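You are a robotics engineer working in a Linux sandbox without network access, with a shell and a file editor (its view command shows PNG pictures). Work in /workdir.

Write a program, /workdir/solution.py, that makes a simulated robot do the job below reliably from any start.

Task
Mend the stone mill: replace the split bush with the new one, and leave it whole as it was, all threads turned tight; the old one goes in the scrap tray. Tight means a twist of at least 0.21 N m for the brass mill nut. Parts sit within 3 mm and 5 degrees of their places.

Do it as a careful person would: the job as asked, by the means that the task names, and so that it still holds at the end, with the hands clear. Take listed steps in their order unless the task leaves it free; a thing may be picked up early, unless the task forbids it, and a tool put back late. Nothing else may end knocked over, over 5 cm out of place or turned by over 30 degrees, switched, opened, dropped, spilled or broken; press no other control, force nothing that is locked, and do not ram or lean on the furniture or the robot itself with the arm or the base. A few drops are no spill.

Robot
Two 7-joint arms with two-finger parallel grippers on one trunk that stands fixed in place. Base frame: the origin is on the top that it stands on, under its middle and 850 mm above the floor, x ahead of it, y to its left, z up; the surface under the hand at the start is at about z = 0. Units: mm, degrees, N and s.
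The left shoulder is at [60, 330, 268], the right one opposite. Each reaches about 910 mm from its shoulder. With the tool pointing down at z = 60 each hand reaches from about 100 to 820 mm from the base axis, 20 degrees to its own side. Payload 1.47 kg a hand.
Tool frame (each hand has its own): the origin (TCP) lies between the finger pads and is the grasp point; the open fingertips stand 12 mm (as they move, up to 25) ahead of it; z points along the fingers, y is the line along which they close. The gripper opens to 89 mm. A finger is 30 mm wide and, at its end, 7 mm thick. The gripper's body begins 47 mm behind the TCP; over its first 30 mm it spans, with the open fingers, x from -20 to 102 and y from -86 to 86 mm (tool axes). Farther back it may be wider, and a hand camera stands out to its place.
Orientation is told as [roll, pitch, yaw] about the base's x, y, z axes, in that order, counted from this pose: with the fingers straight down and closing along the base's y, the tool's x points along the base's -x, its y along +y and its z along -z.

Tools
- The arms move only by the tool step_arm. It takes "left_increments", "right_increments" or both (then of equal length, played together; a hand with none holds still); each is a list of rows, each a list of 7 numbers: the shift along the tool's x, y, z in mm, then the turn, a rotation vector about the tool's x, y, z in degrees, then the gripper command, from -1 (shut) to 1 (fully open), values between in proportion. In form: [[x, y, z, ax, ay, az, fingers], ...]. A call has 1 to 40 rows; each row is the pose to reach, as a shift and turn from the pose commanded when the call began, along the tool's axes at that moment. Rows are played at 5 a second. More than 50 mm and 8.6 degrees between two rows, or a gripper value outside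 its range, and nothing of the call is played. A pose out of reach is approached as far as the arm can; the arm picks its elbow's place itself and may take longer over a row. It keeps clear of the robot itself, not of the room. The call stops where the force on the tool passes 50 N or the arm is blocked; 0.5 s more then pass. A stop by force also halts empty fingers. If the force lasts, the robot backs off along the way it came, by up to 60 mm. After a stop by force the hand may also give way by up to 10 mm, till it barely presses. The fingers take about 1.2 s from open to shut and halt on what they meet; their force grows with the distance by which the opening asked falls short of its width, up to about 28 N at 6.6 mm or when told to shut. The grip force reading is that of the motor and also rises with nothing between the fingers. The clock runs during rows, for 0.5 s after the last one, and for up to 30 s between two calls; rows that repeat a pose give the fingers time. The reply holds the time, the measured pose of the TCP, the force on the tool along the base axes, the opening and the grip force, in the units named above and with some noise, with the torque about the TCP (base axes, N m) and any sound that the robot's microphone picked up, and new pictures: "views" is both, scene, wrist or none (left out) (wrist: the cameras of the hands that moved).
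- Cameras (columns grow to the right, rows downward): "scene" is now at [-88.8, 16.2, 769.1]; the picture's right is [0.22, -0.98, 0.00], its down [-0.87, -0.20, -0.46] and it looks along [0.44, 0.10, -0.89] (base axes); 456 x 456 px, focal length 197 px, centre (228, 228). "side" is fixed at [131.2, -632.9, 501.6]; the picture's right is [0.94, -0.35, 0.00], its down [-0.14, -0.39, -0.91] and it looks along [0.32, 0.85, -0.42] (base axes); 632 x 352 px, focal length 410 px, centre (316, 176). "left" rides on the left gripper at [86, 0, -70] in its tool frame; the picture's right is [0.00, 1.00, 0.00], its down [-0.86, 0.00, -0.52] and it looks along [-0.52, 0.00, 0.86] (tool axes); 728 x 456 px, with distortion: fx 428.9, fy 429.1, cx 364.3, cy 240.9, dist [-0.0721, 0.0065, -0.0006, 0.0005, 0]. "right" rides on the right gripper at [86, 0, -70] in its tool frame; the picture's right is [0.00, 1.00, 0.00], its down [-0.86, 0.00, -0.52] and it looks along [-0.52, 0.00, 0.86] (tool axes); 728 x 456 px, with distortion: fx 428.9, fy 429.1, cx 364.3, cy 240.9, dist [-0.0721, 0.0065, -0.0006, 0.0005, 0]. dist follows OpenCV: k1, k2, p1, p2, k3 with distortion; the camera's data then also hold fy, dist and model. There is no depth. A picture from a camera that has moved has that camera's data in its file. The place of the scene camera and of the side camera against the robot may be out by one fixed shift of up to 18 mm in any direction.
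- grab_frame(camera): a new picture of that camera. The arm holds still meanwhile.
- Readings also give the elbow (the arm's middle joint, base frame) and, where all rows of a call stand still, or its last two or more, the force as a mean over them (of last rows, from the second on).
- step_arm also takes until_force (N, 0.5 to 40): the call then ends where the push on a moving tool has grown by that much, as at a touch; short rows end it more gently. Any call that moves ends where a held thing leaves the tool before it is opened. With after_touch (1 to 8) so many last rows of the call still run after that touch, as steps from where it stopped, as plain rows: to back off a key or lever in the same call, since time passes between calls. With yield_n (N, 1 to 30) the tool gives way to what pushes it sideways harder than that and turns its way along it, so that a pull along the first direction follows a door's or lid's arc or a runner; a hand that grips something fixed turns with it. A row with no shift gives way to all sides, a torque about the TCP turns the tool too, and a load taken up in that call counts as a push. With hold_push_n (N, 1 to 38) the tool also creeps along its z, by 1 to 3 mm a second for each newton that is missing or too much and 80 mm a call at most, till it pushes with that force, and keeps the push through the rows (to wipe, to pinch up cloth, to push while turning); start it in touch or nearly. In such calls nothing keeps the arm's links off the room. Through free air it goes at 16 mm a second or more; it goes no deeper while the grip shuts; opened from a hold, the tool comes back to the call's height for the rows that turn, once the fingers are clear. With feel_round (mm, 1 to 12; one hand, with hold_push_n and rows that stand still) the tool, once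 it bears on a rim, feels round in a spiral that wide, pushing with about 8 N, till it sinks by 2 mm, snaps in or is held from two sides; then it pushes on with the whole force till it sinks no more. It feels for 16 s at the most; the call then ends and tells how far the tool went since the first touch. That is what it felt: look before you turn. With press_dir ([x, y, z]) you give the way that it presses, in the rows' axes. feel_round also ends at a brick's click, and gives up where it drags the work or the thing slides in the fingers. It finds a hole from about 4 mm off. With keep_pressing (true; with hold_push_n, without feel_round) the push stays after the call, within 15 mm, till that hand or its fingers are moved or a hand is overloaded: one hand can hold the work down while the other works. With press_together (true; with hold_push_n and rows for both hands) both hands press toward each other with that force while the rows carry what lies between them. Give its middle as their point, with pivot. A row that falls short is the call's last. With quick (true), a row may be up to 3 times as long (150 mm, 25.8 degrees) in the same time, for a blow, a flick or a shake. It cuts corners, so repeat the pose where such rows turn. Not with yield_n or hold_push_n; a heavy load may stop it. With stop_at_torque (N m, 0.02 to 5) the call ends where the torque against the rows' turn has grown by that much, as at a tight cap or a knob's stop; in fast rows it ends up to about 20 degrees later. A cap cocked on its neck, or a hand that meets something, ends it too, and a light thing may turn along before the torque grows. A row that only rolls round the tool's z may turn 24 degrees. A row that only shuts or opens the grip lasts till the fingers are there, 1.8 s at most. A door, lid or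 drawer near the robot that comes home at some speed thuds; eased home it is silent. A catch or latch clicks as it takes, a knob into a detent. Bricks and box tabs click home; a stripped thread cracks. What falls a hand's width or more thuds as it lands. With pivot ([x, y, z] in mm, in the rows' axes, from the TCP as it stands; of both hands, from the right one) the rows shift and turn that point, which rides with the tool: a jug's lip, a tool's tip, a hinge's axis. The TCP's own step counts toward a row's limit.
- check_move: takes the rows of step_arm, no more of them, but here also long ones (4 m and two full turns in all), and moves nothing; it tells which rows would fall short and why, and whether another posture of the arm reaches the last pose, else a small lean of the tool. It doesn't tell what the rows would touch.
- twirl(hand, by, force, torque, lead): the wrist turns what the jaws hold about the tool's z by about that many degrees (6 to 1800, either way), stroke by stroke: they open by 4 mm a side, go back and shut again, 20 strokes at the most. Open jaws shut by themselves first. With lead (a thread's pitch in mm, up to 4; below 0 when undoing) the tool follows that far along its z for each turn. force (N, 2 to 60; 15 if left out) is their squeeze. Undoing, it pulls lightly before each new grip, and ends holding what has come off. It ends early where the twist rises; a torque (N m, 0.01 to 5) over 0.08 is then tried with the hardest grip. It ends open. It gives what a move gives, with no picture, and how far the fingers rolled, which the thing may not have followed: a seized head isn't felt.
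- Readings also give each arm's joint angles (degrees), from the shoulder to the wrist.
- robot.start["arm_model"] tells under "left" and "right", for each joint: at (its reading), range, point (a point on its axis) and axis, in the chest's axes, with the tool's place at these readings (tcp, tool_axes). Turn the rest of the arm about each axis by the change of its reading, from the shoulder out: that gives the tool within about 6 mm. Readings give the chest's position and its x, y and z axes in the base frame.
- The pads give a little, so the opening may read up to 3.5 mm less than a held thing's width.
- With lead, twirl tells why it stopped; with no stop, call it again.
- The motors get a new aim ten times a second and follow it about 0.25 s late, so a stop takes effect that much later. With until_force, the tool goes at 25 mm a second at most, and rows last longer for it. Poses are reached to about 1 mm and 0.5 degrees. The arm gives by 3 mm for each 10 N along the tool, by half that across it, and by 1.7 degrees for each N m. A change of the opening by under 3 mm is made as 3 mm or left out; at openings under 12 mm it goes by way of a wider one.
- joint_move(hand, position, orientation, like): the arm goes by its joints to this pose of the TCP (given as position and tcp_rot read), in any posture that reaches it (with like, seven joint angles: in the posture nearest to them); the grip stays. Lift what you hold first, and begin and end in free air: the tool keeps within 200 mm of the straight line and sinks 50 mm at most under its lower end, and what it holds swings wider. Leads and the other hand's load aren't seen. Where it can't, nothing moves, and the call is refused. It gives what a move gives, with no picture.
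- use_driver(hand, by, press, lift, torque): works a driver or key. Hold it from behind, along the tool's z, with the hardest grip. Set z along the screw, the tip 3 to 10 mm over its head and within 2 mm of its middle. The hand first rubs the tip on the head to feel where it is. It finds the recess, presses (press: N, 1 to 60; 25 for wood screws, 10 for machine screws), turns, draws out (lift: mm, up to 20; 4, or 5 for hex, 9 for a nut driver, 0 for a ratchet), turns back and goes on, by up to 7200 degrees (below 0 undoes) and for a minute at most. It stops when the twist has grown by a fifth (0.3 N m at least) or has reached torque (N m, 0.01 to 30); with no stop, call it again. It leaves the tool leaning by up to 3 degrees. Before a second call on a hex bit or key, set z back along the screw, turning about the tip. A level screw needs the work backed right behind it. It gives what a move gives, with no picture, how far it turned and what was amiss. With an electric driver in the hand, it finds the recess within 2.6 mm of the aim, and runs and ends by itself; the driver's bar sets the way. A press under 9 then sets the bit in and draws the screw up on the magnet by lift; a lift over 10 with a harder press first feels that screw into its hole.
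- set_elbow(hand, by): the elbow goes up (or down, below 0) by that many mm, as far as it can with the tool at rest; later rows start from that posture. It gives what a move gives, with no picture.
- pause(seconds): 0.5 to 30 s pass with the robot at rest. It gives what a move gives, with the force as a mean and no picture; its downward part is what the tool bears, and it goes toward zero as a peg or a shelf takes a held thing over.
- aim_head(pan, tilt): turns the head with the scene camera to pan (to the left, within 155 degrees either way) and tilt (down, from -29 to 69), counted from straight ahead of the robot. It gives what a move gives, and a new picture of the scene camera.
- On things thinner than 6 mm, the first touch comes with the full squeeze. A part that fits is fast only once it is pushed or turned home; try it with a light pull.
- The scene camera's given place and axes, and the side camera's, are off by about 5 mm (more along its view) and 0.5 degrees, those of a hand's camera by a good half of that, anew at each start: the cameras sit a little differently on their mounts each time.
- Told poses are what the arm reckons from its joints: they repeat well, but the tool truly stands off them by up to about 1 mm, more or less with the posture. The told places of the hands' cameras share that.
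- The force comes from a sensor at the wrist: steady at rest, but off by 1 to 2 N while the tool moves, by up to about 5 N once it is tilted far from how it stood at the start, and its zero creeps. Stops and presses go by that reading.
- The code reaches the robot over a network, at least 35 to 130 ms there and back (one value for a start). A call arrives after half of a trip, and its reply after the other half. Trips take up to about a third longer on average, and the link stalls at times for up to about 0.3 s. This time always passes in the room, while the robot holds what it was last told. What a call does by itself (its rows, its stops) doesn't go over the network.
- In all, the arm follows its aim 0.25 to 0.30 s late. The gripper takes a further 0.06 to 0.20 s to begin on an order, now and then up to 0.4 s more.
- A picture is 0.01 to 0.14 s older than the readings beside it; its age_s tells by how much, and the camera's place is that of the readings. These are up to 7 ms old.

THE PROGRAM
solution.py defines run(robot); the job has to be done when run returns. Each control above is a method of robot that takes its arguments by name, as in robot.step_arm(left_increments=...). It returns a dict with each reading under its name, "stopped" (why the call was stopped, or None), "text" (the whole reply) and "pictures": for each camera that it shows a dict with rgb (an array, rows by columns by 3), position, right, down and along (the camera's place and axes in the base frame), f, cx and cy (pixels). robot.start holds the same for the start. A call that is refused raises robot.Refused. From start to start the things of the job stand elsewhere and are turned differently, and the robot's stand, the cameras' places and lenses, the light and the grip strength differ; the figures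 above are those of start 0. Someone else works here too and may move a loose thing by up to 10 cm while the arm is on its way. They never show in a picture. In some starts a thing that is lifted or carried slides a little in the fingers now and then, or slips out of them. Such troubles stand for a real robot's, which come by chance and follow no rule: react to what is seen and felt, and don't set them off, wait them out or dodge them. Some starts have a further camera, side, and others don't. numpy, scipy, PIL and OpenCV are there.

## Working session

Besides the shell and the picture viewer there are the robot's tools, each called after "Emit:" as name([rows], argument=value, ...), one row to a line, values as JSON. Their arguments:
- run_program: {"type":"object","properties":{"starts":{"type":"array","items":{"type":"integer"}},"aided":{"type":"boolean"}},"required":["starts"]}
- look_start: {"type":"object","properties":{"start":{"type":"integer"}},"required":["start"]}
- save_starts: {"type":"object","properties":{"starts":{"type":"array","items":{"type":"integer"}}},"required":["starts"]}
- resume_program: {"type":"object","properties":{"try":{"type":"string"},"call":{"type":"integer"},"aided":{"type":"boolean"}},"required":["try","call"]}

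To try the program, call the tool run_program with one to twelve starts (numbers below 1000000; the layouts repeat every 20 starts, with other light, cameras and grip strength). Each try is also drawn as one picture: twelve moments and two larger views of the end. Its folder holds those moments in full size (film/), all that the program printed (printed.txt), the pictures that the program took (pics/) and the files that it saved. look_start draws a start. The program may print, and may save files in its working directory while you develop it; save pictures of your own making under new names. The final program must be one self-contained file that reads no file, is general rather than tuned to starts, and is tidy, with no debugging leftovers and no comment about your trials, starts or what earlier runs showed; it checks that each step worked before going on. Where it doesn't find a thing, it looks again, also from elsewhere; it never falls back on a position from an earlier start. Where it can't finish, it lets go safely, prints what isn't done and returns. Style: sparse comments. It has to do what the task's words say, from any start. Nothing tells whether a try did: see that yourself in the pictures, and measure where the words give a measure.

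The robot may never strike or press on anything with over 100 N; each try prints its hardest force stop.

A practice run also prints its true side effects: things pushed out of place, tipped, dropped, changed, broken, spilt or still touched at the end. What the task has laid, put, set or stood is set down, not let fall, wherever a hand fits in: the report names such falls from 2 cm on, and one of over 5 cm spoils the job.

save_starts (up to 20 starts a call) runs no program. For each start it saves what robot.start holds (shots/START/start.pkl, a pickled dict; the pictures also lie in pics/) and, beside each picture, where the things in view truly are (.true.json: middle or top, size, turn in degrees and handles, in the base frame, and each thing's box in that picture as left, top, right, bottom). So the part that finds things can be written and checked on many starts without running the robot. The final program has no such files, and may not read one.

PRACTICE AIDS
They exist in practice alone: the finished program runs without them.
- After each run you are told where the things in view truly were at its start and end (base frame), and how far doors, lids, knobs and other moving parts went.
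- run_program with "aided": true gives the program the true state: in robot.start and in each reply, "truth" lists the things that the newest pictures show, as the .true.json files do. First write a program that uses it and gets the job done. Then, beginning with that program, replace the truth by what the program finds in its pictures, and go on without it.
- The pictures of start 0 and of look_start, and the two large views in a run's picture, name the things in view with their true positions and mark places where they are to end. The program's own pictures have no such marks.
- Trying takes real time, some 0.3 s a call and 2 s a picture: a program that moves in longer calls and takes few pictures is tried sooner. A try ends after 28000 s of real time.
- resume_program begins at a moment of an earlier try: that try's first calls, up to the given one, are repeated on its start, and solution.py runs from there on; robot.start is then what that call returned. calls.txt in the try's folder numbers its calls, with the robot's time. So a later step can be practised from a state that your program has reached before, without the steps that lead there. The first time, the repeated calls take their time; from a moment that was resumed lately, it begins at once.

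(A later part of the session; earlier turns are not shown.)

```bash
cd /workdir && cat src/e_hands.py
```

```text
# Width, opening to ask for, height of the grip on the part, and how far ahead of the TCP that point lies.
GRIP = {'nut': (30, 42, 9.5, 18.5), 'stone': (48, 70, 44, 16),
        'new bush': (22, 42, 38, 10), 'old bush': (22, 42, 38, 10)}
TOUCH = {'nut': 2.5, 'stone': 6.0, 'new bush': 2.5, 'old bush': 2.5}
STANDOFF, MARGIN = 55.0, 22.0


def backed(tool, by=STANDOFF):
    return tool * Pose(-by * UP)


def upright(pose):
    return Pose(pose.p, swing(pose.axis, UP) @ pose.R)


def unlike(tools, most):
    """The first few of the tool poses that are not turned much like an earlier one."""
    kept = []
    for tool in tools:
        if all(tool.axis @ other.axis < 0.99 or tool.R[:, 0] @ other.R[:, 0] < 0.8 for other in kept):
            kept.append(tool)
            yield tool
            if len(kept) == most:
                return


def placing_lean(name, lean):
    """The hand's lean for setting down a part gripped at this lean: upright, nearly so, or else on its side."""
    if abs(lean) > (50 if name == 'old bush' else 85):
        return lean - 90 * np.sign(lean)
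    return lean - np.sign(lean) * np.clip(abs(lean) - 45, 0, 30 if name == 'nut' else 15)


def fit_for_work(name, hold):
    return name == 'old bush' or abs(lean_of(hold)) < (4 if name == 'nut' else 33)


class Handling:
    """Finding, taking, carrying and setting down the parts."""

    def __init__(self, robot):
        self.robot = robot
        self.left, self.right = Arm(robot, 'left'), Arm(robot, 'right')
        self.bench = None
        self.mislaid = set()

    def other(self, arm):
        return self.left if arm is self.right else self.right

    def rest(self, arm):
        place = np.array([330, 600 * arm.side, HIGH])
        if np.linalg.norm(arm.tool.p - place) > 20:
            arm.perch(place)

    def take_over(self, arm):
        self.rest(self.other(arm))
        if apart(arm.tool, self.bench.board) > 420 and arm.tool.p[2] > HIGH - 20:
            arm.perch(self.bench.board([150 * arm.side, 0, 0]))

    def travel(self, arm, goal):
        """Go over whatever is in the way, and with a part in hand no higher than need be."""
        points, step = hand_points(arm.gap), 15 if arm.held else 35
        if arm.held:
            points = np.vstack([points, arm.hold(part_points(arm.held))])
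        way = [arm.tool] + arm.way(goal, step)
        need = np.array([p.p[2] + MARGIN - self.bench.clearance(p(points), 16, [arm.held]) for p in way])
        need[0], need[-1] = (min(need[k], way[k].p[2]) for k in (0, -1))
        need = np.max([need, np.r_[need[1:], 0], np.r_[0, need[:-1]]], axis=0)
        if not arm.held:
            need = np.maximum(need, [p.p[2] for p in way])
        level = np.minimum(np.maximum.accumulate(need), np.maximum.accumulate(need[::-1])[::-1])
        if not arm.follow([p.at_height(z) for p, z in zip(way, level)] + [goal], 1.3 * step):
            raise Mishap(f'the {arm.hand} hand was stopped on its way')
        if np.linalg.norm(arm.tool.p - goal.p) > 8:
            raise Mishap(f'the {arm.hand} hand fell short')

    def viewpoints(self, arm, point, height, wrists):
        """Reachable poses from which the hand's camera sees the point in the middle of its picture."""
        for wrist in wrists:
            R = hand_axes(arm.facing(Pose(point + 500 * UP)) - wrist)
            pose = Pose(point + height * UP + R[:, 0] * (0.45 * (height + 70) - 86), R)
            pose = pose.shifted(UP * max(0, 30 - self.bench.clearance(pose(hand_points(89)), 25)))
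            if arm.reaches([pose]):
                yield pose

    def make_out(self, views, name):
        """Note the part's pose if the views show it anywhere on or about the board."""
        bench = self.bench
        rival = bench.at.get({'nut': 'new bush', 'new bush': 'nut'}.get(name))

        def allowed(point):
            along, across, _ = bench.board.inverse()(point)
            return (-10 < point[2] < 160 and across > -150 and abs(along) < 480
                    and (rival is None or np.linalg.norm(point - rival([0, 0, 18])) > 20))

        if name == 'tray':
            found = next(filter(None, (spot_in(view, name, bench.board, 480) for view in views)), None)
        else:
            found = triangulate(views, name, allowed)
        if found:
            bench.at[name] = self.levelled(views, name, found)
            self.mislaid.discard(name)
        return bool(found)

    def levelled(self, views, name, pose):
        """The pose made upright, and put on what is under it, if that fits the views as well."""
        if pose.tilt > 20 or name == 'tray':
            return pose
        level = pose.turned(swing(pose.axis, UP), pose([0, 0, MIDDLE[name]]))
        floor = BED_TOP if self.bench.on_spindle(level) else self.bench.support(name, level)
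        grounded = abs(level.p[2] - floor) < 4
        found, miss = refine(views, name, level.at_height(floor) if grounded else level,
                             [10, 10, 0 if grounded else 5, 0, 0, 10 * (name == 'stone')])
        return found if miss < refine(views, name, pose, [10, 10, 5, 10, 10, 10])[1] + 0.25 else pose

    def search(self, arm, name):
        """Look for the part where it was last, then all over the board and before it."""
        bench = self.bench
        arm.open(85)
        places = [bench.board([along * arm.side, across, 0]) for across in (0, 170) for along in (220, 0, -220)]
        if name in bench.at:
            last = bench.at[name].at_height(30).p
            places = [last] + sorted(places, key=lambda p: np.linalg.norm(p - last))
        for place in places:
            views = []
            for pose in self.viewpoints(arm, place, 210, (0, 100, -100)):
                self.travel(arm, pose)
                views.append(arm.look())
                if self.make_out(views, name):
                    return
        raise OutOfReach(f'the {name} is nowhere to be seen')

    def locate(self, arm, name):
        if name in self.mislaid or name not in self.bench.at:
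            self.search(arm, name)
        return self.bench.at[name]

    def see(self, view, name):
        """Bring the part's pose up to date from a close view; False if it isn't about where it should be."""
        if self.bench.on_spindle(self.bench.at[name]):
            self.follow_mill(view)
            spread = [0, 0, 0, 0, 0, 20] if name == 'stone' else [3, 3, 0, 0, 0, 0]
            found, miss = refine([view], name, self.bench.at[name], spread)
            found = found if miss < 2.5 else None
        else:
            found = spot_in(view, name, self.bench.at[name], 150)
        if found:
            self.bench.at[name] = found
        else:
            self.mislaid.add(name)
        return bool(found)

    def follow_mill(self, view):
        """Update the mill's axis, and with it all that is on the spindle."""
        bed = self.bench.at['bed']
        centre = view.rim_centre(bed.p, 12)
        if centre is None:
            centre = view.rim_centre(bed.p, 120)
        if centre is None:
            raise Mishap('the bed of the mill is not in sight')
        for name in [key for key, pose in self.bench.at.items() if self.bench.on_spindle(pose)]:
            self.bench.at[name] = Pose([*centre, self.bench.at[name].p[2]], self.bench.at[name].R)

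    def clear(self, tool, name, pose, margin):
        """The least gap under the hand as it comes to the part at this pose and shuts on it."""
        width, opening, _, _ = GRIP[name]
        hand = np.vstack([hand_points(opening), hand_points(width)[:70]])
        stacked = [key for key, other in self.bench.at.items() if key in GRIP and apart(other, pose) < 6]
        points = np.vstack([backed(tool, by)(hand) for by in (0, 25, STANDOFF)])
        return self.bench.clearance(points, margin, [name] + stacked)

    def grasps(self, arm, name, pose):
        """Tool poses that would grip the part at this pose and touch nothing else, the handiest first."""
        _, _, height, depth = GRIP[name]
        if name == 'stone':
            ways = product((0, 15, -15, 30, -30, 60, -60), range(-30, 21, 10))
        else:
            pose = Pose(pose.p, turn(UP, heading(pose.axis)) @ turn(ACROSS, pose.tilt))
            ways = product(range(-180, 180, 15), range(-180, 180, 5 if pose.tilt > 20 else 10))
        rated = []
        for spin, lean in ways:
            R = pose.R @ hand_axes(spin, lean)
            slant, placing = Pose(pose.p, -R).tilt, placing_lean(name, lean)
            wrist = abs(arm.wrist_at(Pose(pose.p, R))) if max(slant, abs(placing)) < 78 else 180
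            if wrist < 150:
                cost = np.hypot(slant, placing) + 60 * abs(R[2, 1]) + wrist / 12 + abs(spin) * (name == 'stone') / 3
                cost += 100 * (abs(placing - lean) > 45 and name != 'old bush')
                rated += [(cost + 4 * abs(aside) + ahead - depth, Pose(pose(height * UP) - R @ [aside, 0, ahead], R))
                          for aside, ahead in product((0, 7, -7), {depth, 19})]
        rated.sort(key=lambda r: r[0])
        return (tool for margin in (2.5, -2) for _, tool in rated if self.clear(tool, name, pose, margin) > 1)

    def placings(self, arm, name, hold, place):
        """Tool poses that would put a part so held at the place, the handiest first."""
        lean = placing_lean(name, lean_of(hold))
        tilt = np.radians(abs(lean - lean_of(hold)))
        middle = place.p + UP * (MIDDLE[name] * np.cos(tilt) + TUBES[name][0][2] * np.sin(tilt))
        headings = range(0, 360, 15)
        if name == 'stone':
            headings = [heading(place.R[:, 0]) - heading(hand_axes(0, lean) @ hold.R[:, 0])]
        tools = [Pose(middle - R @ hold(MIDDLE[name] * UP), R) for R in (hand_axes(h, lean) for h in headings)]
        tools.sort(key=lambda tool: abs(arm.wrist_at(tool) - arm.wrist) / 2 + abs(arm.wrist_at(tool)))
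        for tool in tools:
            needed = [tool]
            if tilt > 1 and name != 'old bush':   # laid on its side, it has to be taken up once more
                needed.append(Pose(middle + 19 * UP, hand_axes(heading(tool.R @ hold.axis), 15)))
            if all(abs(arm.wrist_at(t)) < 150 and self.clear(t, name, place, 4) > -1 for t in needed):
                yield tool

    def placing(self, arm, name, hold, places, *legs):
        """The first tool pose in reach, after those legs, that puts the part at one of the places; or None."""
        for place in places:
            for tool in unlike(self.placings(arm, name, hold, place), 8):
                if arm.reaches(*legs, [tool.shifted(60 * UP), tool, backed(tool)]):
                    return tool
        return None

    def grasp(self, arm, name, place):
        """A grasp in reach with which the part can go to the place, or else aside; or None."""
        pose = self.bench.at[name]
        aside = self.bench.free_places(name, pose, SHOULDER[arm.hand])
        for tool in unlike(self.grasps(arm, name, pose), 50):
            hold = tool.inverse() * pose
            leg = [backed(tool).shifted(60 * UP), backed(tool), tool, tool.shifted(80 * UP)]
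            places = [place] if place and fit_for_work(name, hold) else aside
            if arm.reaches(leg) and self.placing(arm, name, hold, places, leg):
                return tool
        return None

    def approach(self, arm, name, place=None):
        """Bring the open hand to just before the part, and give the pose that grips it."""
        for _ in range(4):
            believed = self.locate(arm, name)
            tool = self.grasp(arm, name, place) if abs(arm.swivel) < 70 else None
            if tool is None:
                arm.perch(believed.p)
                tool = self.grasp(arm, name, place)
            if tool is None:
                raise OutOfReach(f'the {arm.hand} hand cannot get at the {name}')
            arm.open(GRIP[name][1])
            self.travel(arm, backed(tool))
            if self.see(arm.look(), name):
                change = self.bench.at[name] * believed.inverse()
                if apart(self.bench.at[name], believed) < 6 and np.linalg.norm(rotvec(change.R)) < 10:
                    return change * tool
        raise Mishap(f'the {name} does not stay in sight')

    def grip(self, arm, name, tool):
        arm.settle(backed(tool))
        if not arm.follow([tool], 5, until_force=5) and np.linalg.norm(arm.tool.p - tool.p) > 3:
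            self.mislaid.add(name)
            raise Mishap(f'the fingers met something on their way to the {name}')
        arm.settle(tool)
        self.shut_on(arm, name)

    def shut_on(self, arm, name):
        arm.shut()
        if not -5 < arm.gap - GRIP[name][0] < 3:
            self.mislaid.add(name)
            raise Mishap(f'the fingers missed the {name}')

    def note_hold(self, arm, name):
        """Take the gripped part as held: the fingers have centred it and squared it up."""
        hold = arm.tool.inverse() * self.bench.at[name]
        grip = hold(GRIP[name][2] * UP)
        arm.held = name
        arm.hold = hold.turned(swing(hold.axis, hold.axis * [1, 0, 1]), grip).shifted(-grip[1] * ACROSS)

    def lift(self, arm):
        """Raise the held part off its support, or off the spindle."""
        start, name = arm.tool, arm.held
        rise = MARGIN + (SPINDLE_TOP - arm.load.p[2] if self.bench.on_spindle(arm.load) else 0)
        arm.follow([start.shifted(3 * UP)], 2)
        if not arm.follow([start.shifted(max(rise, 6) * UP)], 5, until_force=12):
            arm.follow([start], 5, until_force=20)
            arm.open(GRIP[name][1])
            self.mislaid.add(name)
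            raise Mishap(f'the {name} is caught')

    def pick(self, arm, name, place=None):
        """Take the part to bring it to the place; where it lies awkwardly, stand it up and take it anew."""
        for _ in range(4):
            self.grip(arm, name, self.approach(arm, name, place))
            self.note_hold(arm, name)
            self.lift(arm)
            if place is None or fit_for_work(name, arm.hold):
                return
            self.put_aside(arm)
        raise Mishap(f'the {name} does not stand up')

    def look_past_load(self, arm):
        """A view with the held part masked out; a slide of the part in the fingers is noted."""
        view = arm.look()
        arm.hold = slid_hold(view, arm.held, arm.hold) or arm.hold
        view.hide(SHAPE[arm.held], arm.load, 5)
        return view

    def carry(self, arm, places, above):
        """Bring the held part over the first of the places in reach; gives the tool pose there and a view."""
        for _ in range(3):
            hold = arm.hold
            tool = self.placing(arm, arm.held, hold, places)
            if tool is None:
                break
            self.travel(arm, tool.shifted(above * UP))
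            view = self.look_past_load(arm)
            if arm.hold is hold:
                return tool, view
        raise OutOfReach(f'the {arm.held} cannot be brought to its place')

    def set_down(self, arm, tool):
        """Lower the held part until it bears, and let go."""
        arm.follow([tool.shifted(8 * UP)], 5, until_force=TOUCH[arm.held] + 1.5)
        if arm.follow([tool.shifted(-15 * UP)], 2, until_force=TOUCH[arm.held]):
            raise Mishap(f'the {arm.held} did not touch down')
        pose = arm.load.at_height((tool * arm.hold).p[2])
        self.release(arm, upright(pose).at_height(self.bench.support(arm.held, pose)) if pose.tilt < 45 else pose)

    def release(self, arm, pose):
        name = arm.held
        self.bench.at[name] = pose
        arm.open(GRIP[name][1])
        arm.follow([backed(arm.tool)], 15)
        self.see(arm.look(), name)

    def put_aside(self, arm):
        """Set the held part down on a free place of the board."""
        places = self.bench.free_places(arm.held, arm.load, SHOULDER[arm.hand])
        self.set_down(arm, self.carry(arm, places, MARGIN)[0])

    def recover(self, arm):
        """After a mishap: note what was dropped, set down what is still held, and back off."""
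        if arm.held and not arm.dropped:
            try:
                if self.bench.on_spindle(arm.load):
                    self.lift(arm)
                self.put_aside(arm)
            except Mishap:
                if arm.held and not arm.dropped:
                    with suppress(Mishap):
                        arm.follow([arm.tool.at_height(20)], 4, until_force=5)
        if arm.held:
            self.bench.at[arm.held] = arm.load
            self.mislaid.add(arm.held)
        arm.open(max(arm.gap + 16 * (arm.fingers == -1), 30))
        arm.follow([backed(arm.tool)], 15)
```

```bash
cd /workdir && cat src/f_job.py
```

```text
STROKE, THREAD = 270.0, 2320.0   # degrees: one sweep of the wrist, and the nut's whole way
TIGHT = 0.27                     # N m


class Job(Handling):
    def __init__(self, robot):
        super().__init__(robot)
        self.stone_axes = None
        self.threaded = True
        self.undone = 0.0
        self.unloaded = self.untwisted = 0.0

    def steps(self):
        right, left = self.right, self.left
        return [('find the mill', right, self.find_board),
                ('set up the left camera', left, self.set_up_camera),
                ('find the new bush', left, lambda arm: self.locate(arm, 'new bush')),
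                ('set up the right camera', right, self.set_up_camera),
                ('find the scrap tray', right, lambda arm: self.locate(arm, 'tray')),
                ('take off the nut', right, self.take_off_nut),
                ('take off the top stone', right, lambda arm: self.clear_away(arm, 'stone')),
                ('put the split bush in the scrap tray', right, self.scrap_old_bush),
                ('fit the new bush', left, lambda arm: self.slide_on(arm, 'new bush')),
                ('put the top stone back', right, lambda arm: self.slide_on(arm, 'stone')),
                ('screw the nut on tight', right, self.fit_nut)]

    def find_board(self, _):
        self.rest(self.left)
        self.rest(self.right)
        for pan, tilt in ((0, 62), (35, 55), (-35, 55), (0, 40)):
            mill = find_mill(View(self.robot.aim_head(pan=pan, tilt=tilt)['pictures']['scene']))
            if mill:
                self.bench = Bench(mill)
                return
        raise Mishap('the mill is not in sight')

    def set_up_camera(self, arm):
        """Look at the seated nut from several sides to learn its place and how the hand's camera sits."""
        bench = self.bench
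        arm.open(70)
        arm.fix, sightings = np.zeros(6), []
        for wrist, height, aside in ((0, 290, 0), (-90, 215, 60), (-90, 175, 0), (0, 170, 0), (90, 175, 0),
                                     (90, 215, -60)):
            nut = bench.at['nut']
            R = hand_axes(arm.facing(nut.shifted(400 * UP)) - wrist)
            pose = Pose(nut.at_height(height).p + aside * R[:, 1], R)
            if arm.reaches([pose]):
                self.travel(arm, pose)
                view = arm.look()
                nut = spot_in(view, 'nut', nut, 150)
                if nut:
                    sightings += matching(view, 'nut', nut, 0.6)[:1]
                    bench.at['nut'] = nut
        if len(sightings) < 4:
            self.rest(arm)
            raise Mishap('the nut is not in sight')
        arm.fix, nut, miss = calibrate(sightings, bench.at['nut'])
        if miss > 1.2:
            raise Mishap('the views of the nut disagree')
        if apart(nut, bench.board) < 35:
            bench.board = Pose(nut.at_height(BOARD).p, bench.board.R)
        for name in ('bed', 'stone', 'old bush', 'nut'):
            bench.at[name] = Pose([*nut.p[:2], bench.at[name].p[2]], bench.board.R)
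        views = [view for view, _, _ in sightings[:4]]
        bench.at['stone'] = refine(views, 'stone', bench.at['stone'], [0, 0, 0, 0, 0, 30])[0]
        self.stone_axes = bench.at['stone'].R

    def seat(self, name):
        return Pose(self.bench.at['bed'].p, self.stone_axes).at_height(NUT_SEAT if name == 'nut' else BED_TOP)

    def seated(self, arm, name):
        error = self.seat(name).inverse() * self.locate(arm, name)
        return np.linalg.norm(error.p) < 3 and (name != 'stone' or abs(heading(error.R[:, 0])) < 4)

    def threaded_nut(self):
        """The nut's pose as the turns so far give it."""
        return self.seat('nut').shifted(UP * np.clip(self.undone, 0, THREAD) * PITCH / 360)

    def nut_grip(self, arm):
        _, _, height, depth = GRIP['nut']
        return Pose(self.threaded_nut()((height + depth) * UP), hand_axes(heading(arm.tool.R[:, 0])))

    def regrip_nut(self, arm, wrist):
        self.bench.at['nut'] = self.threaded_nut()
        arm.open(GRIP['nut'][1])
        if abs(wrist - arm.wrist) > 3:
            arm.roll(wrist - arm.wrist)
        arm.settle(self.nut_grip(arm))
        self.untwisted = arm.twist
        self.shut_on(arm, 'nut')

    def nut_holds(self, arm):
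        """Pull lightly: True if the thread holds the nut, and then the hand is back where it was."""
        start = arm.tool
        for rise in (2.5, 2.0):
            arm.step(arm.rows([arm.tool.shifted(rise * UP)] * 3))
            if arm.force[2] < self.unloaded - 3.2:
                arm.step(arm.rows([arm.tool.shifted(-rise * UP)]))
                return True
        return arm.tool.p[2] < start.p[2] + 2

    def unscrew(self, arm):
        """Undo the nut stroke by stroke until it comes away in the hand."""
        self.approach(arm, 'nut')
        arm.roll(STROKE / 2 - arm.wrist)
        self.unloaded = arm.force[2]
        self.grip(arm, 'nut', self.nut_grip(arm))
        self.undone -= arm.roll(-20, rate=2)
        for _ in range(16):
            self.undone -= arm.roll(-STROKE / 2 - arm.wrist, PITCH)
            hold = arm.tool.inverse() * Pose(arm.tool.at_height(self.threaded_nut().p[2]).p)
            if not self.nut_holds(arm):
                self.threaded = False
                arm.held, arm.hold = 'nut', hold
                return self.lift(arm)
            self.regrip_nut(arm, STROKE / 2)
        raise Mishap('the nut does not come off')

    def clear_away(self, arm, name):
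        for _ in range(3):
            pose = self.locate(arm, name)
            if pose.tilt < 5 and abs(pose.p[2] - BOARD) < 3:
                return
            self.pick(arm, name)
            self.put_aside(arm)
        raise Mishap(f'the {name} does not stand on the board')

    def take_off_nut(self, arm):
        if self.bench.on_spindle(self.locate(arm, 'nut')):
            self.unscrew(arm)
            self.put_aside(arm)
        self.clear_away(arm, 'nut')

    def scrap_old_bush(self, arm):
        bench = self.bench
        self.locate(arm, 'tray')
        for _ in range(5):
            if not arm.held and bench.in_tray(self.locate(arm, 'old bush')):
                return
            place = bench.at['tray'].at_height(TRAY_FLOOR)
            if not arm.held:
                self.pick(arm, 'old bush', place)
            tool, view = self.carry(arm, [place], 45)
            if not self.see(view, 'tray'):
                raise Mishap('the tray is not where it was')
            if apart(bench.at['tray'], place) < 12:
                self.set_down(arm, tool)
        raise Mishap('the split bush is not in the tray')

    def over_spindle(self, arm, name):
        """Fetch the part and hold it above the spindle."""
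        self.pick(arm, name, self.seat(name))
        lean = lean_of(arm.hold)
        for _ in range(3):
            seat = self.seat(name)
            self.follow_mill(self.carry(arm, [seat], SPINDLE_TOP + MARGIN - seat.p[2])[1])
            if abs(lean_of(arm.hold) - lean) > 4:
                raise Mishap(f'the {name} has turned in the fingers')
            if apart(self.seat(name), seat) < 5:
                return
        raise Mishap('the mill does not keep its place')

    def line_up(self, arm):
        axes = self.stone_axes if arm.held == 'stone' else upright(arm.load).R
        for above in (10, 4):
            arm.settle(Pose(self.bench.at['bed'].p, axes).at_height(SPINDLE_TOP + above) * arm.hold.inverse())

    def slide_on(self, arm, name):
        if self.seated(arm, name):
            return
        self.over_spindle(arm, name)
        self.line_up(arm)
        for _ in range(3):
            arm.follow([arm.tool.shifted(UP * (BED_TOP - 10 - arm.load.p[2]))], 3, until_force=TOUCH[name] + 1.5)
            if arm.load.p[2] < BED_TOP + 6:
                self.release(arm, Pose(self.seat(name).p, upright(arm.load).R))
                if self.seated(arm, name):
                    return
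                break
            arm.feel_for_hole(8)
            if apart(arm.load, self.seat(name)) > 6:
                break
        raise Mishap(f'the {name} does not go onto the spindle')

    def start_nut(self, arm):
        self.over_spindle(arm, 'nut')
        self.unloaded = arm.force[2]
        for _ in range(3):
            arm.roll(-STROKE / 2 - arm.wrist)
            self.line_up(arm)
            arm.follow([arm.tool.shifted(-16 * UP)], 1.5, until_force=TOUCH['nut'])
            if arm.load.p[2] > THREAD_START + 2:
                arm.feel_for_hole(6)
            turned = arm.roll(STROKE / 2 - arm.wrist, PITCH, rate=12, hold_push_n=4, stop_at_torque=0.15)
            if self.nut_holds(arm):
                self.threaded, self.undone, arm.held = True, THREAD - turned, None
                return
            self.lift(arm)
        raise Mishap('the nut does not take the thread')

    def run_nut_down(self, arm):
        """One stroke: brisk, or slow once little thread is left; True if the nut seems to bear."""
        self.regrip_nut(arm, -STROKE / 2)
        for by, rate in [(STROKE, 22)] if self.undone > 1.6 * STROKE else [(STROKE / 2, 4)] * 2:
            self.undone -= arm.roll(by, PITCH, rate, stop_at_torque=0.08)
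            if arm.stopped or arm.twist - self.untwisted > 0.08:
                return True
        return False

    def tighten(self, arm):
        """Turn in small steps up to the twist wanted, on which the fingers may slip; False if the nut is still free."""
        peak = 0.0
        for _ in range(4):
            self.regrip_nut(arm, min(arm.wrist, 60))
            twists = [0.0]
            for _ in range(20):
                arm.roll(np.clip(15 * (TIGHT + 0.05 - twists[-1]), 1, 2.5))
                twists.append(arm.twist - self.untwisted)
                peak = max(peak, np.mean(twists[-2:]))
                if peak >= TIGHT:
                    return True
                if len(twists) > 5 and peak < 0.06:
                    return False
            if peak >= TIGHT - 0.03:
                return True
        raise Mishap('the nut does not get tight')

    def fit_nut(self, arm):
        if self.threaded:
            self.approach(arm, 'nut')
        else:
            self.start_nut(arm)
        if not any(self.run_nut_down(arm) and self.tighten(arm) for _ in range(18)):
            raise Mishap('the nut does not come down')
        arm.open(GRIP['nut'][1])
        arm.follow([backed(arm.tool)], 15)
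        view = arm.look()
        self.follow_mill(view)
        nut, miss = refine([view], 'nut', self.seat('nut'), [0, 0, 8, 0, 0, 0])
        if miss < 2.5 and nut.p[2] > NUT_SEAT + 2.5:
            self.bench.at['nut'], self.undone = nut, (nut.p[2] - NUT_SEAT) * 360 / PITCH
            self.take_off_nut(arm)
            raise Mishap('the nut jammed above its seat')

    def attempt(self, arm, action):
        for _ in range(8):
            try:
                if self.bench:
                    self.take_over(arm)
                action(arm)
                return True
            except (Mishap, self.robot.Refused) as mishap:
                print('Trying again:', mishap)
                self.recover(arm)
                if isinstance(mishap, OutOfReach):
                    arm = self.other(arm)
        return False


def run(robot):
    job = Job(robot)
    steps = job.steps()
    while steps and job.attempt(*steps[0][1:]):
        steps.pop(0)
    job.rest(job.right)
    job.rest(job.left)
    if steps:
        print('Not done:', '; '.join(text for text, _, _ in steps))
    else:
        print('The mill is mended.')
```

```bash
cd /workdir && cat src/a_vision.py src/b_find.py
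```

```text
"""Mend the stone mill: take off nut and top stone, swap the bush, put it together again."""
from contextlib import suppress
from itertools import combinations, product

import cv2
import numpy as np
from scipy.optimize import least_squares
from scipy.spatial.transform import Rotation

UP, ACROSS = np.array([0.0, 0.0, 1.0]), np.array([0.0, 1.0, 0.0])
SHOULDER = {'left': np.array([60.0, 330.0]), 'right': np.array([60.0, -330.0])}

# Heights above the table and sizes of the parts, in mm.
BOARD, TRAY_FLOOR, TRAY_RIM, BED_RIM, BED_TOP = 8.0, 12.0, 33.0, 55.6, 60.0
NUT_SEAT, THREAD_START, SPINDLE_TOP, HIGH = 116.0, 124.2, 128.0, 430.0
PITCH, HANDLE, RIM_RADIUS = 1.25, 75.5, 92.7


def unit(v):
    return np.asarray(v, float) / max(np.linalg.norm(v), 1e-9)


def wrap(angle):
    return (angle + 180) % 360 - 180


def spun(vector):
    return Rotation.from_rotvec(vector, degrees=True).as_matrix()


def turn(axis, degrees):
    return spun(unit(axis) * degrees)


def heading(v):
    return np.degrees(np.arctan2(v[1], v[0]))


def rotvec(R):
    return Rotation.from_matrix(R).as_rotvec(degrees=True)


def apart(a, b):
    """The level distance between two poses."""
    return np.linalg.norm(a.p[:2] - b.p[:2])


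def swing(a, b):
    """The least rotation that takes direction a to direction b."""
    axis = np.cross(a, b)
    angle = np.degrees(np.arctan2(np.linalg.norm(axis), np.dot(a, b)))
    return turn(axis if np.linalg.norm(axis) > 1e-9 else np.cross(a, [0.6, 0.8, 0.1]), angle)


class Pose:
    def __init__(self, p, R=None):
        self.p = np.array(p, float)
        self.R = np.eye(3) if R is None else np.array(R, float)

    def __call__(self, points):
        return np.asarray(points, float) @ self.R.T + self.p

    def __mul__(self, other):
        return Pose(self(other.p), self.R @ other.R)

    def inverse(self):
        return Pose(-self.R.T @ self.p, self.R.T)

    def shifted(self, by):
        return Pose(self.p + by, self.R)

    def at_height(self, z):
        return Pose([*self.p[:2], z], self.R)

    def turned(self, R, about):
        return Pose(about + R @ (self.p - about), R @ self.R)

    @property
    def axis(self):
        return self.R[:, 2]

    @property
    def tilt(self):
        return np.degrees(np.arccos(np.clip(self.R[2, 2], -1, 1)))


def lathe(profile, x=0.0, n=24):
    a = np.linspace(0, 2 * np.pi, n, endpoint=False)
    return np.vstack([np.c_[x + r * np.cos(a), r * np.sin(a), np.full(n, z)] for r, z in profile])


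def box(xs, ys, zs):
    return np.array([[x, y, z] for x in xs for y in ys for z in zs], float)


# Each shape is a list of convex pieces, with its origin in the middle of the part's foot.
BUSH = [lathe([(16.8, 0), (16.8, 2.8)]), lathe([(10.9, 2.8), (10.9, 53.2), (9.2, 56)])]
SHAPE = {
    'nut': [lathe([(15, 4), (15.5, 4.7), (15.5, 15), (12.4, 17.2), (8, 19.3), (2, 20.7)])],
    'new bush': BUSH,
    'old bush': BUSH,
    'crank': [box((50, 86), (-11, 11), (14, 26)), lathe([(8.5, 26), (8.5, 65), (6.5, 67)], HANDLE)],
    'bore': [lathe([(12, 52)], n=36)],
    'stone': [lathe([(50, 0), (50, 34)], n=48), lathe([(24, 34), (24, 52)])],
    'tray': [np.vstack([box((-50, 50), (-52, 52), (25,)), box((-42, 42), (-60, 60), (25,)),
                        box((-47, 47), (-57, 57), (0, 25))])],
}
# Arcs that the hand's camera sees on a held part: place along the part's x, radius, height, side.
BUSH_ARCS = [(0, 16.8, 0, 1), (0, 9.2, 56, -1), (0, 4.7, 56, 1), (0, 4.7, 56, -1)]
ARCS = {'nut': [(0, 15, 4, 1), (0, 15.5, 15, -1)], 'new bush': BUSH_ARCS, 'old bush': BUSH_ARCS,
        'stone': [(0, 12, 53, 1), (0, 12, 53, -1), (0, 24, 53, -1), (HANDLE, 8.5, 66, -1)]}
MIDDLE = {'nut': 10, 'new bush': 28, 'old bush': 28, 'stone': 40, 'tray': 20}


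def tip_reach(gap):
    """How far the fingertips stand ahead of the TCP at this opening."""
    return np.sqrt(55 ** 2 - (gap / 2 - 9) ** 2) - 30


def finger_pieces(gap):
    tip, y = tip_reach(gap), gap / 2
    return [box(xs, (side * y, side * (y + thick)), zs) for side in (-1, 1) for xs, thick, zs in (
        ((-15, 15), 8, (tip, -40)), ((-16, 16), 16, (tip - 18, -40)), ((-18, 20), 40, (tip - 42, -50)))]


def balanced(rgb):
    """The picture with the colour cast of its grey things taken out at each level of brightness."""
    img = cv2.GaussianBlur(rgb.astype(np.float32), (0, 0), 0.8)
    sample = img[::3, ::3].reshape(-1, 3)
    spread = (sample.max(1) - sample.min(1)) / (sample.max(1) + 40)
    bluish = sample[:, 2] > 1.12 * sample[:, 0] + 6
    grey = sample[(spread < 0.36) & ~bluish]
    levels, casts = [0.0], [np.zeros(2)]
    for low, high in ((6, 20), (20, 45), (45, 80), (80, 130), (130, 190), (190, 240)):
        some = grey[(grey[:, 1] >= low) & (grey[:, 1] < high)]
        if len(some) > 150:
            levels.append(np.median(some[:, 1]))
            casts.append(np.median(some[:, [0, 2]] - some[:, [1]], axis=0))
    for channel, cast in zip((0, 2), np.array(casts).T):
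        img[..., channel] -= np.interp(img[..., 1], levels, cast)
    return np.clip(img, 0, 255)


class View:
    """A picture with its camera, corrected by fix (shift and turn in the camera's axes)."""

    def __init__(self, picture, fix=np.zeros(6), tool=None, gap=None):
        self.told = Pose(picture['position'], np.array([picture[k] for k in ('right', 'down', 'along')]).T)
        self.correct(fix)
        self.f = picture['f']
        self.K = np.array([[self.f, 0, picture['cx']], [0, picture.get('fy', self.f), picture['cy']], [0, 0, 1]])
        self.dist = np.array(picture.get('dist', np.zeros(5)), float)
        self.img = balanced(np.asarray(picture['rgb']))
        self.hue = cv2.cvtColor(self.img / 255, cv2.COLOR_RGB2HSV)[..., 0]
        self.value = self.img.max(2)
        self.sat = (self.value - self.img.min(2)) / (self.value + 25)
        self.tool = tool
        self.hidden = np.zeros(self.value.shape, bool)
        if tool is not None:
            self.hide(finger_pieces(gap), tool, 2 if np.any(fix) else 10)

    def correct(self, fix):
        self.camera = self.told * Pose(fix[:3], spun(fix[3:]))

    def flat(self, points):
        q = (np.atleast_2d(points) - self.camera.p) @ self.camera.R
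        return q[:, :2] / np.maximum(q[:, 2:], 5.0)

    def pixels(self, points):
        q = np.clip(self.flat(points), -1.6, 1.6)
        return cv2.projectPoints(np.c_[q, np.ones(len(q))], np.zeros(3), np.zeros(3), self.K, self.dist)[0][:, 0]

    def undistort(self, pixels):
        return cv2.undistortPoints(np.array(pixels, float).reshape(-1, 1, 2), self.K, self.dist)[:, 0]

    def rays(self, pixels):
        flat = self.undistort(pixels)
        return np.c_[flat, np.ones(len(flat))] @ self.camera.R.T

    def on_plane(self, pixels, z):
        rays = self.rays(pixels)
        return self.camera.p + rays * (z - self.camera.p[2]) / np.minimum(rays[:, 2:], -0.05)

    def sample(self, image, points):
        """The image's values at these points, 0 beyond its frame."""
        at = self.pixels(points.reshape(-1, 3)).astype(np.float32).reshape(*points.shape[:2], 2)
        return cv2.remap(image.astype(np.float32), at, None, cv2.INTER_LINEAR)

    def draw(self, pieces, pose):
        mask = np.zeros(self.value.shape, np.uint8)
        for piece in pieces:
            hull = cv2.convexHull(np.round(self.pixels(pose(piece)) * 8).astype(np.int32))
            cv2.fillConvexPoly(mask, hull, 1, shift=3)
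        return mask > 0

    def hide(self, pieces, pose, margin):
        self.hidden |= grown(self.draw(pieces, pose), margin)

    def tinted(self, low, high, sat):
        return ((self.hue - low) % 360 <= high - low) & (self.sat > sat)

    @property
    def blue(self):
        return self.tinted(190, 245, 0.13)

    def masks(self, name):
        """Masks in one of which the named thing stands out."""
        if name == 'nut':
            return [self.tinted(28, 85, 0.42), self.tinted(38, 85, 0.35), self.tinted(30, 150, 0.24)]
        if name == 'new bush':
            return [self.tinted(22, 60, sat) for sat in (0.42, 0.28)]
        if name == 'crank':
            return [self.tinted(5, 31, sat) for sat in (0.2, 0.35)]
        if name == 'tray':
            return [self.tinted(-20, 12, 0.25)]
        return [(self.value < level) & ~self.tinted(190, 245, 0.2) for level in (16, 26, 40, 58, 80)]

    def blobs(self, name, least=30):
        for mask in self.masks(name):
            mask = cv2.morphologyEx((mask & ~self.hidden).astype(np.uint8), cv2.MORPH_CLOSE, np.ones((3, 3)))
            if self.tool is not None:
                mask = cv2.morphologyEx(mask, cv2.MORPH_OPEN, np.ones((3, 3)))
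            for contour in cv2.findContours(mask, cv2.RETR_EXTERNAL, cv2.CHAIN_APPROX_NONE)[0]:
                if cv2.contourArea(contour) >= least:
                    yield Blob(self, contour, convex=name in ('nut', 'bore'))

    def distance(self, pieces, pose, edge):
        """Signed distance in pixels of the edge points from the silhouette of the pieces."""
        each = []
        for piece in pieces:
            corners = self.flat(pose(piece))
            hull = corners[cv2.convexHull(corners.astype(np.float32), returnPoints=False)[:, 0]]
            side = np.roll(hull, -1, 0) - hull
            normal = np.c_[side[:, 1], -side[:, 0]] / np.maximum(np.hypot(*side.T), 1e-12)[:, None]
            each.append((edge @ normal.T - (normal * hull).sum(1)).max(1))
        return np.min(each, 0) * self.f + 0.8

    def rim_centre(self, guess, reach):
        """The mill's axis from the inner edge of the bed's rim, dark within and light without; or None."""
        half = int(RIM_RADIUS + reach + 4)
        x, y = np.meshgrid(*[np.arange(-half, half + 1.0)] * 2)
        plane = np.dstack([guess[0] + x, guess[1] + y, np.full(x.shape, BED_RIM)])
        grey = cv2.GaussianBlur(np.log(self.sample(self.img.mean(2), plane) + 10), (0, 0), 0.8)
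        seen = ~grown(self.sample(~self.hidden, plane) < 0.99, 3)
        r = np.hypot(x, y) + 1e-9
        ring = np.exp(-(r - RIM_RADIUS) ** 2 / 0.8)
        core = (slice(reach, -reach),) * 2
        score = sum(cv2.filter2D(np.clip(slope, -0.3, 0.3) * seen, -1, (ring * d / r / ring.sum())[core])
                    for slope, d in zip(np.gradient(grey), (y, x)))
        score = score[half - reach:half + reach + 1, half - reach:half + reach + 1]
        i, j = np.unravel_index(score.argmax(), score.shape)
        if score[i, j] < 0.05 or not (0 < i < 2 * reach and 0 < j < 2 * reach):
            return None
        peak = [(c - a) / (4 * b - 2 * a - 2 * c) for a, b, c in (score[i, j - 1:j + 2], score[i - 1:i + 2, j])]
        return guess[:2] + [j - reach, i - reach] + peak


def grown(mask, by):
    kernel = cv2.getStructuringElement(cv2.MORPH_ELLIPSE, (2 * by + 1, 2 * by + 1))
    return cv2.dilate(mask.astype(np.uint8), kernel) > 0


class Blob:
    def __init__(self, view, contour, convex):
        self.view = view
        self.outline = cv2.convexHull(contour) if convex else contour
        moments = cv2.moments(self.outline)
        self.area = moments['m00']
        self.centre = np.array([moments['m10'], moments['m01']]) / self.area

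    @property
    def mask(self):
        return cv2.drawContours(np.zeros(self.view.value.shape, np.uint8), [self.outline], 0, 1, -1)

    @property
    def edge(self):
        """Points of the outline that border neither on the picture's frame nor on what is hidden."""
        pixels = cv2.findContours(self.mask, cv2.RETR_EXTERNAL, cv2.CHAIN_APPROX_NONE)[0][0][:, 0]
        bad = grown(self.view.hidden, 3)
        bad[:3] = bad[-3:] = bad[:, :3] = bad[:, -3:] = True
        pixels = pixels[~bad[pixels[:, 1], pixels[:, 0]]]
        return self.view.undistort(pixels[::len(pixels) // 150 + 1]) if len(pixels) else np.zeros((0, 2))

    def overlap(self, model):
        own, model = (self.mask > 0) & ~self.view.hidden, model & ~self.view.hidden
        return (own & model).sum() / max((own | model).sum(), 1)


def robust(misses, spread):
    """Least squares that shrugs off stray edge points; spread is how far each unknown may lie from 0."""
    x = np.zeros(len(spread))
    for soft, loss in ((4.0, 'soft_l1'), (1.0, 'cauchy')):
        x = least_squares(lambda x: np.r_[misses(x), np.tile(x / spread, 6)], x, loss=loss, f_scale=soft,
                          x_scale=np.minimum(spread, 5), xtol=1e-3, ftol=1e-3, max_nfev=25).x
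    return x, float(np.mean(np.minimum(np.abs(misses(x)), 4)))


def fit(sightings, name, pose, spread):
    """Shift and turn the pose, along and about those axes that have a spread, to match the sighted edges."""
    spread = np.array(spread, float)
    middle = pose([0, 0, MIDDLE[name]])

    def moved(x):
        change = np.zeros(6)
        change[spread > 0] = x[:-1]
        return pose.turned(spun(change[3:]), middle).shifted(change[:3])

    def misses(x):
        trial = moved(x)
        return np.concatenate([view.distance(SHAPE[key], trial, edge) for view, key, edge in sightings]) - x[-1]

    x, miss = robust(misses, np.r_[spread[spread > 0], 0.4])
    return moved(x), miss


def feature(name):
    return 'crank' if name == 'stone' else name


def silhouette(view, key, pose):
    mask = view.draw(SHAPE[key], pose)
    if key == 'crank':
        mask &= ~view.draw(SHAPE['stone'], pose) | view.draw(SHAPE[key][1:], pose)
    return mask


def sighting(blob, key, pose):
    edge = blob.edge
    if key == 'crank' and len(edge):
        edge = edge[blob.view.distance(SHAPE['stone'], pose, edge) > 6]
    return blob.view, key, edge


def matching(view, key, pose, least):
    """Sightings of the blobs that cover about what the shape would at this pose, the best first."""
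    model = silhouette(view, key, pose)
    size = (model & ~view.hidden).sum()
    rated = [(b.overlap(model), b) for b in view.blobs(key) if least * size < b.area < size / least]
    found = [sighting(b, key, pose) for overlap, b in sorted(rated, key=lambda r: -r[0]) if overlap > least]
    return [s for s in found if len(s[2]) > 15]


def refine(views, name, pose, spread):
    """The pose fitted to what the views show near it, and the mean miss in pixels."""
    chosen, result = [], (pose, np.inf)
    for key, view in product(('crank', 'bore') if name == 'stone' else (name,), views):
        options = [(fit(chosen + [s], name, pose, spread), s) for s in matching(view, key, result[0], 0.3)[:3]]
        options = [o for o in options if matching(view, key, o[0][0], 0.6)]
        if options:
            result, best = min(options, key=lambda o: o[0][1])
            chosen.append(best)
    if name == 'stone' and spread[0] and all(key != 'bore' for _, key, _ in chosen):
        return result[0], np.inf
    return result


def spot_in(view, name, pose, reach):
    """The part as it stood at pose, but maybe shifted up to reach and turned about the vertical; or None."""
    key = feature(name)
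    spread = [30, 30, 0, 0, 0, 40 if name in ('stone', 'tray') or pose.tilt > 20 else 0]
    found, miss = refine([view], name, pose, spread)
    if miss < 1.5:
        return found
    inner = np.vstack(SHAPE[key]).mean(0)
    guesses = []
    for blob, angle in product(view.blobs(key), range(0, 360, 30) if spread[5] else [0]):
        guess = pose.turned(turn(UP, angle), pose.p)
        guess = guess.shifted(view.on_plane(blob.centre, guess(inner)[2])[0] - guess(inner))
        if apart(guess, pose) < reach:
            guesses.append((blob.overlap(silhouette(view, key, guess)), guess))
    guesses = [guess for overlap, guess in sorted(guesses, key=lambda g: -g[0])[:4] if overlap > 0.35]
    found, miss = min([(found, miss)] + [refine([view], name, g, spread) for g in guesses], key=lambda r: r[1])
    return found if miss < 1.5 else None


def meeting_point(first, second):
    """Where the rays through two blobs come closest, and how close."""
    a, b = (unit(blob.view.rays(blob.centre)[0]) for blob in (first, second))
    p, q = first.view.camera.p, second.view.camera.p
    s, t = np.linalg.lstsq(np.c_[a, -b], q - p, rcond=None)[0]
    return (p + s * a + q + t * b) / 2, np.linalg.norm(p + s * a - q - t * b)


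def triangulate(views, name, allowed):
    """The part in whatever way it lies, from two views or more; or None."""
    key = feature(name)
    inner = np.vstack(SHAPE[key]).mean(0)
    if name == 'stone':
        attitudes = [turn(UP, a) @ R for a in range(0, 360, 30)
                     for R in (np.eye(3), *(turn([np.cos(b), np.sin(b), 0], 20) for b in np.arange(4) * np.pi / 2))]
    else:
        attitudes = [np.eye(3)] + [turn(UP, a) @ turn(ACROSS, b) for a in range(0, 360, 30) for b in (50, 95, 140)]
        attitudes.append(turn(ACROSS, 180))
    points = []
    for first, second in combinations(views, 2):
        for pair in product(first.blobs(key, 150), second.blobs(key, 150)):
            point, gap = meeting_point(*pair)
            sizes = [b.area * (np.linalg.norm(point - b.view.camera.p) / b.view.f) ** 2 for b in pair]
            if gap < 12 and 250 < min(sizes) and max(sizes) < 2500 and allowed(point):
                if all(np.linalg.norm(point - known) > 6 for known, _ in points):
                    points.append((point, pair))
    best = (None, 1.6)
    for point, pair in points:
        guesses = [Pose(point - R @ inner, R) for R in attitudes]
        guesses.sort(key=lambda g: -sum(b.overlap(silhouette(b.view, key, g)) for b in pair))
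        spread = [30, 30, 30, 60, 60, 60]
        for guess in guesses[:4]:
            guess = fit([sighting(b, key, guess) for b in pair], name, guess, spread)[0]
            if sum(bool(matching(view, key, guess, 0.6)) for view in views) >= 2:
                best = min(best, refine(views, name, guess, spread), key=lambda r: r[1])
    return best[0]


def slid_hold(view, name, hold):
    """The part's pose in the hand if its edges show that it has slid or pitched in the fingers; else None."""
    pivot = hold.p + hold.axis * (hold.axis @ (14 * UP - hold.p))
    slide, pitch = (a.ravel() for a in np.meshgrid(np.arange(-4, 26, 0.5), np.arange(-60, 61)))
    turns = spun(np.outer(pitch, ACROSS))
    angles = np.radians(np.linspace(-50, 50, 9))
    arc = np.outer(np.cos(angles), np.cross(hold.axis, ACROSS)) + np.outer(np.sin(angles), ACROSS)
    image = np.log(view.img + 12)
    score = -0.002 * (np.abs(slide) + np.abs(pitch))
    for x, radius, z, side in ARCS[name]:
        centres = hold([x, 0, z]) - pivot - slide[:, None, None] * hold.axis
        inner, outer = (view.sample(image, view.tool(pivot + (centres + side * r * arc) @ turns.transpose(0, 2, 1)))
                        for r in (radius - 0.6, radius + 0.6))
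        score += np.sqrt(np.linalg.norm(np.clip(inner - outer, -0.4, 0.4).mean(1), axis=1)) / len(ARCS[name])
    best = score.argmax()
    if score[best] < score[(np.abs(slide) < 3.6) & (np.abs(pitch) < 6.5)].max() + 0.045:
        return None
    return hold.shifted(-slide[best] * hold.axis).turned(turn(ACROSS, pitch[best] * (abs(pitch[best]) > 5)), pivot)


def calibrate(sightings, nut):
    """A hand camera's fix and the nut's pose from sightings of the seated nut, and the mean miss."""
    def misses(x):
        for view, _, _ in sightings:
            view.correct(x[:6])
        pose = nut.shifted([x[6], x[7], 0])
        return np.concatenate([view.distance(SHAPE['nut'], pose, edge) for view, _, edge in sightings]) - x[8]

    x, miss = robust(misses, np.array([2, 2, 3.3, 0.3, 0.3, 0.3, 30, 30, 0.5]))
    return x[:6], nut.shifted([x[6], x[7], 0]), miss


def find_mill(view):
    """The mill's pose in a wide view (a brass speck amid grey on blue), x along the board to the left; or None."""
    def blueness(points):
        return view.sample(view.blue, points[None]).mean()

    best = (0.25, None)
    for blob in view.blobs('nut', 6):
        mill = Pose(view.on_plane(blob.centre, NUT_SEAT + 12)[0]).at_height(BOARD)
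        around, within = (blueness(mill(lathe([(r, 0) for r in radii]))) for radii in ((140, 160, 180), (30, 60)))
        best = max(best, (around - 2 * within, mill), key=lambda b: b[0])
    if best[1] is None:
        return None
    board = box(np.arange(-305, 306, 10), np.arange(-115, 116, 5), (0,))
    return max((Pose(best[1].p, turn(UP, a)) for a in range(180)), key=lambda pose: blueness(pose(board)))
```

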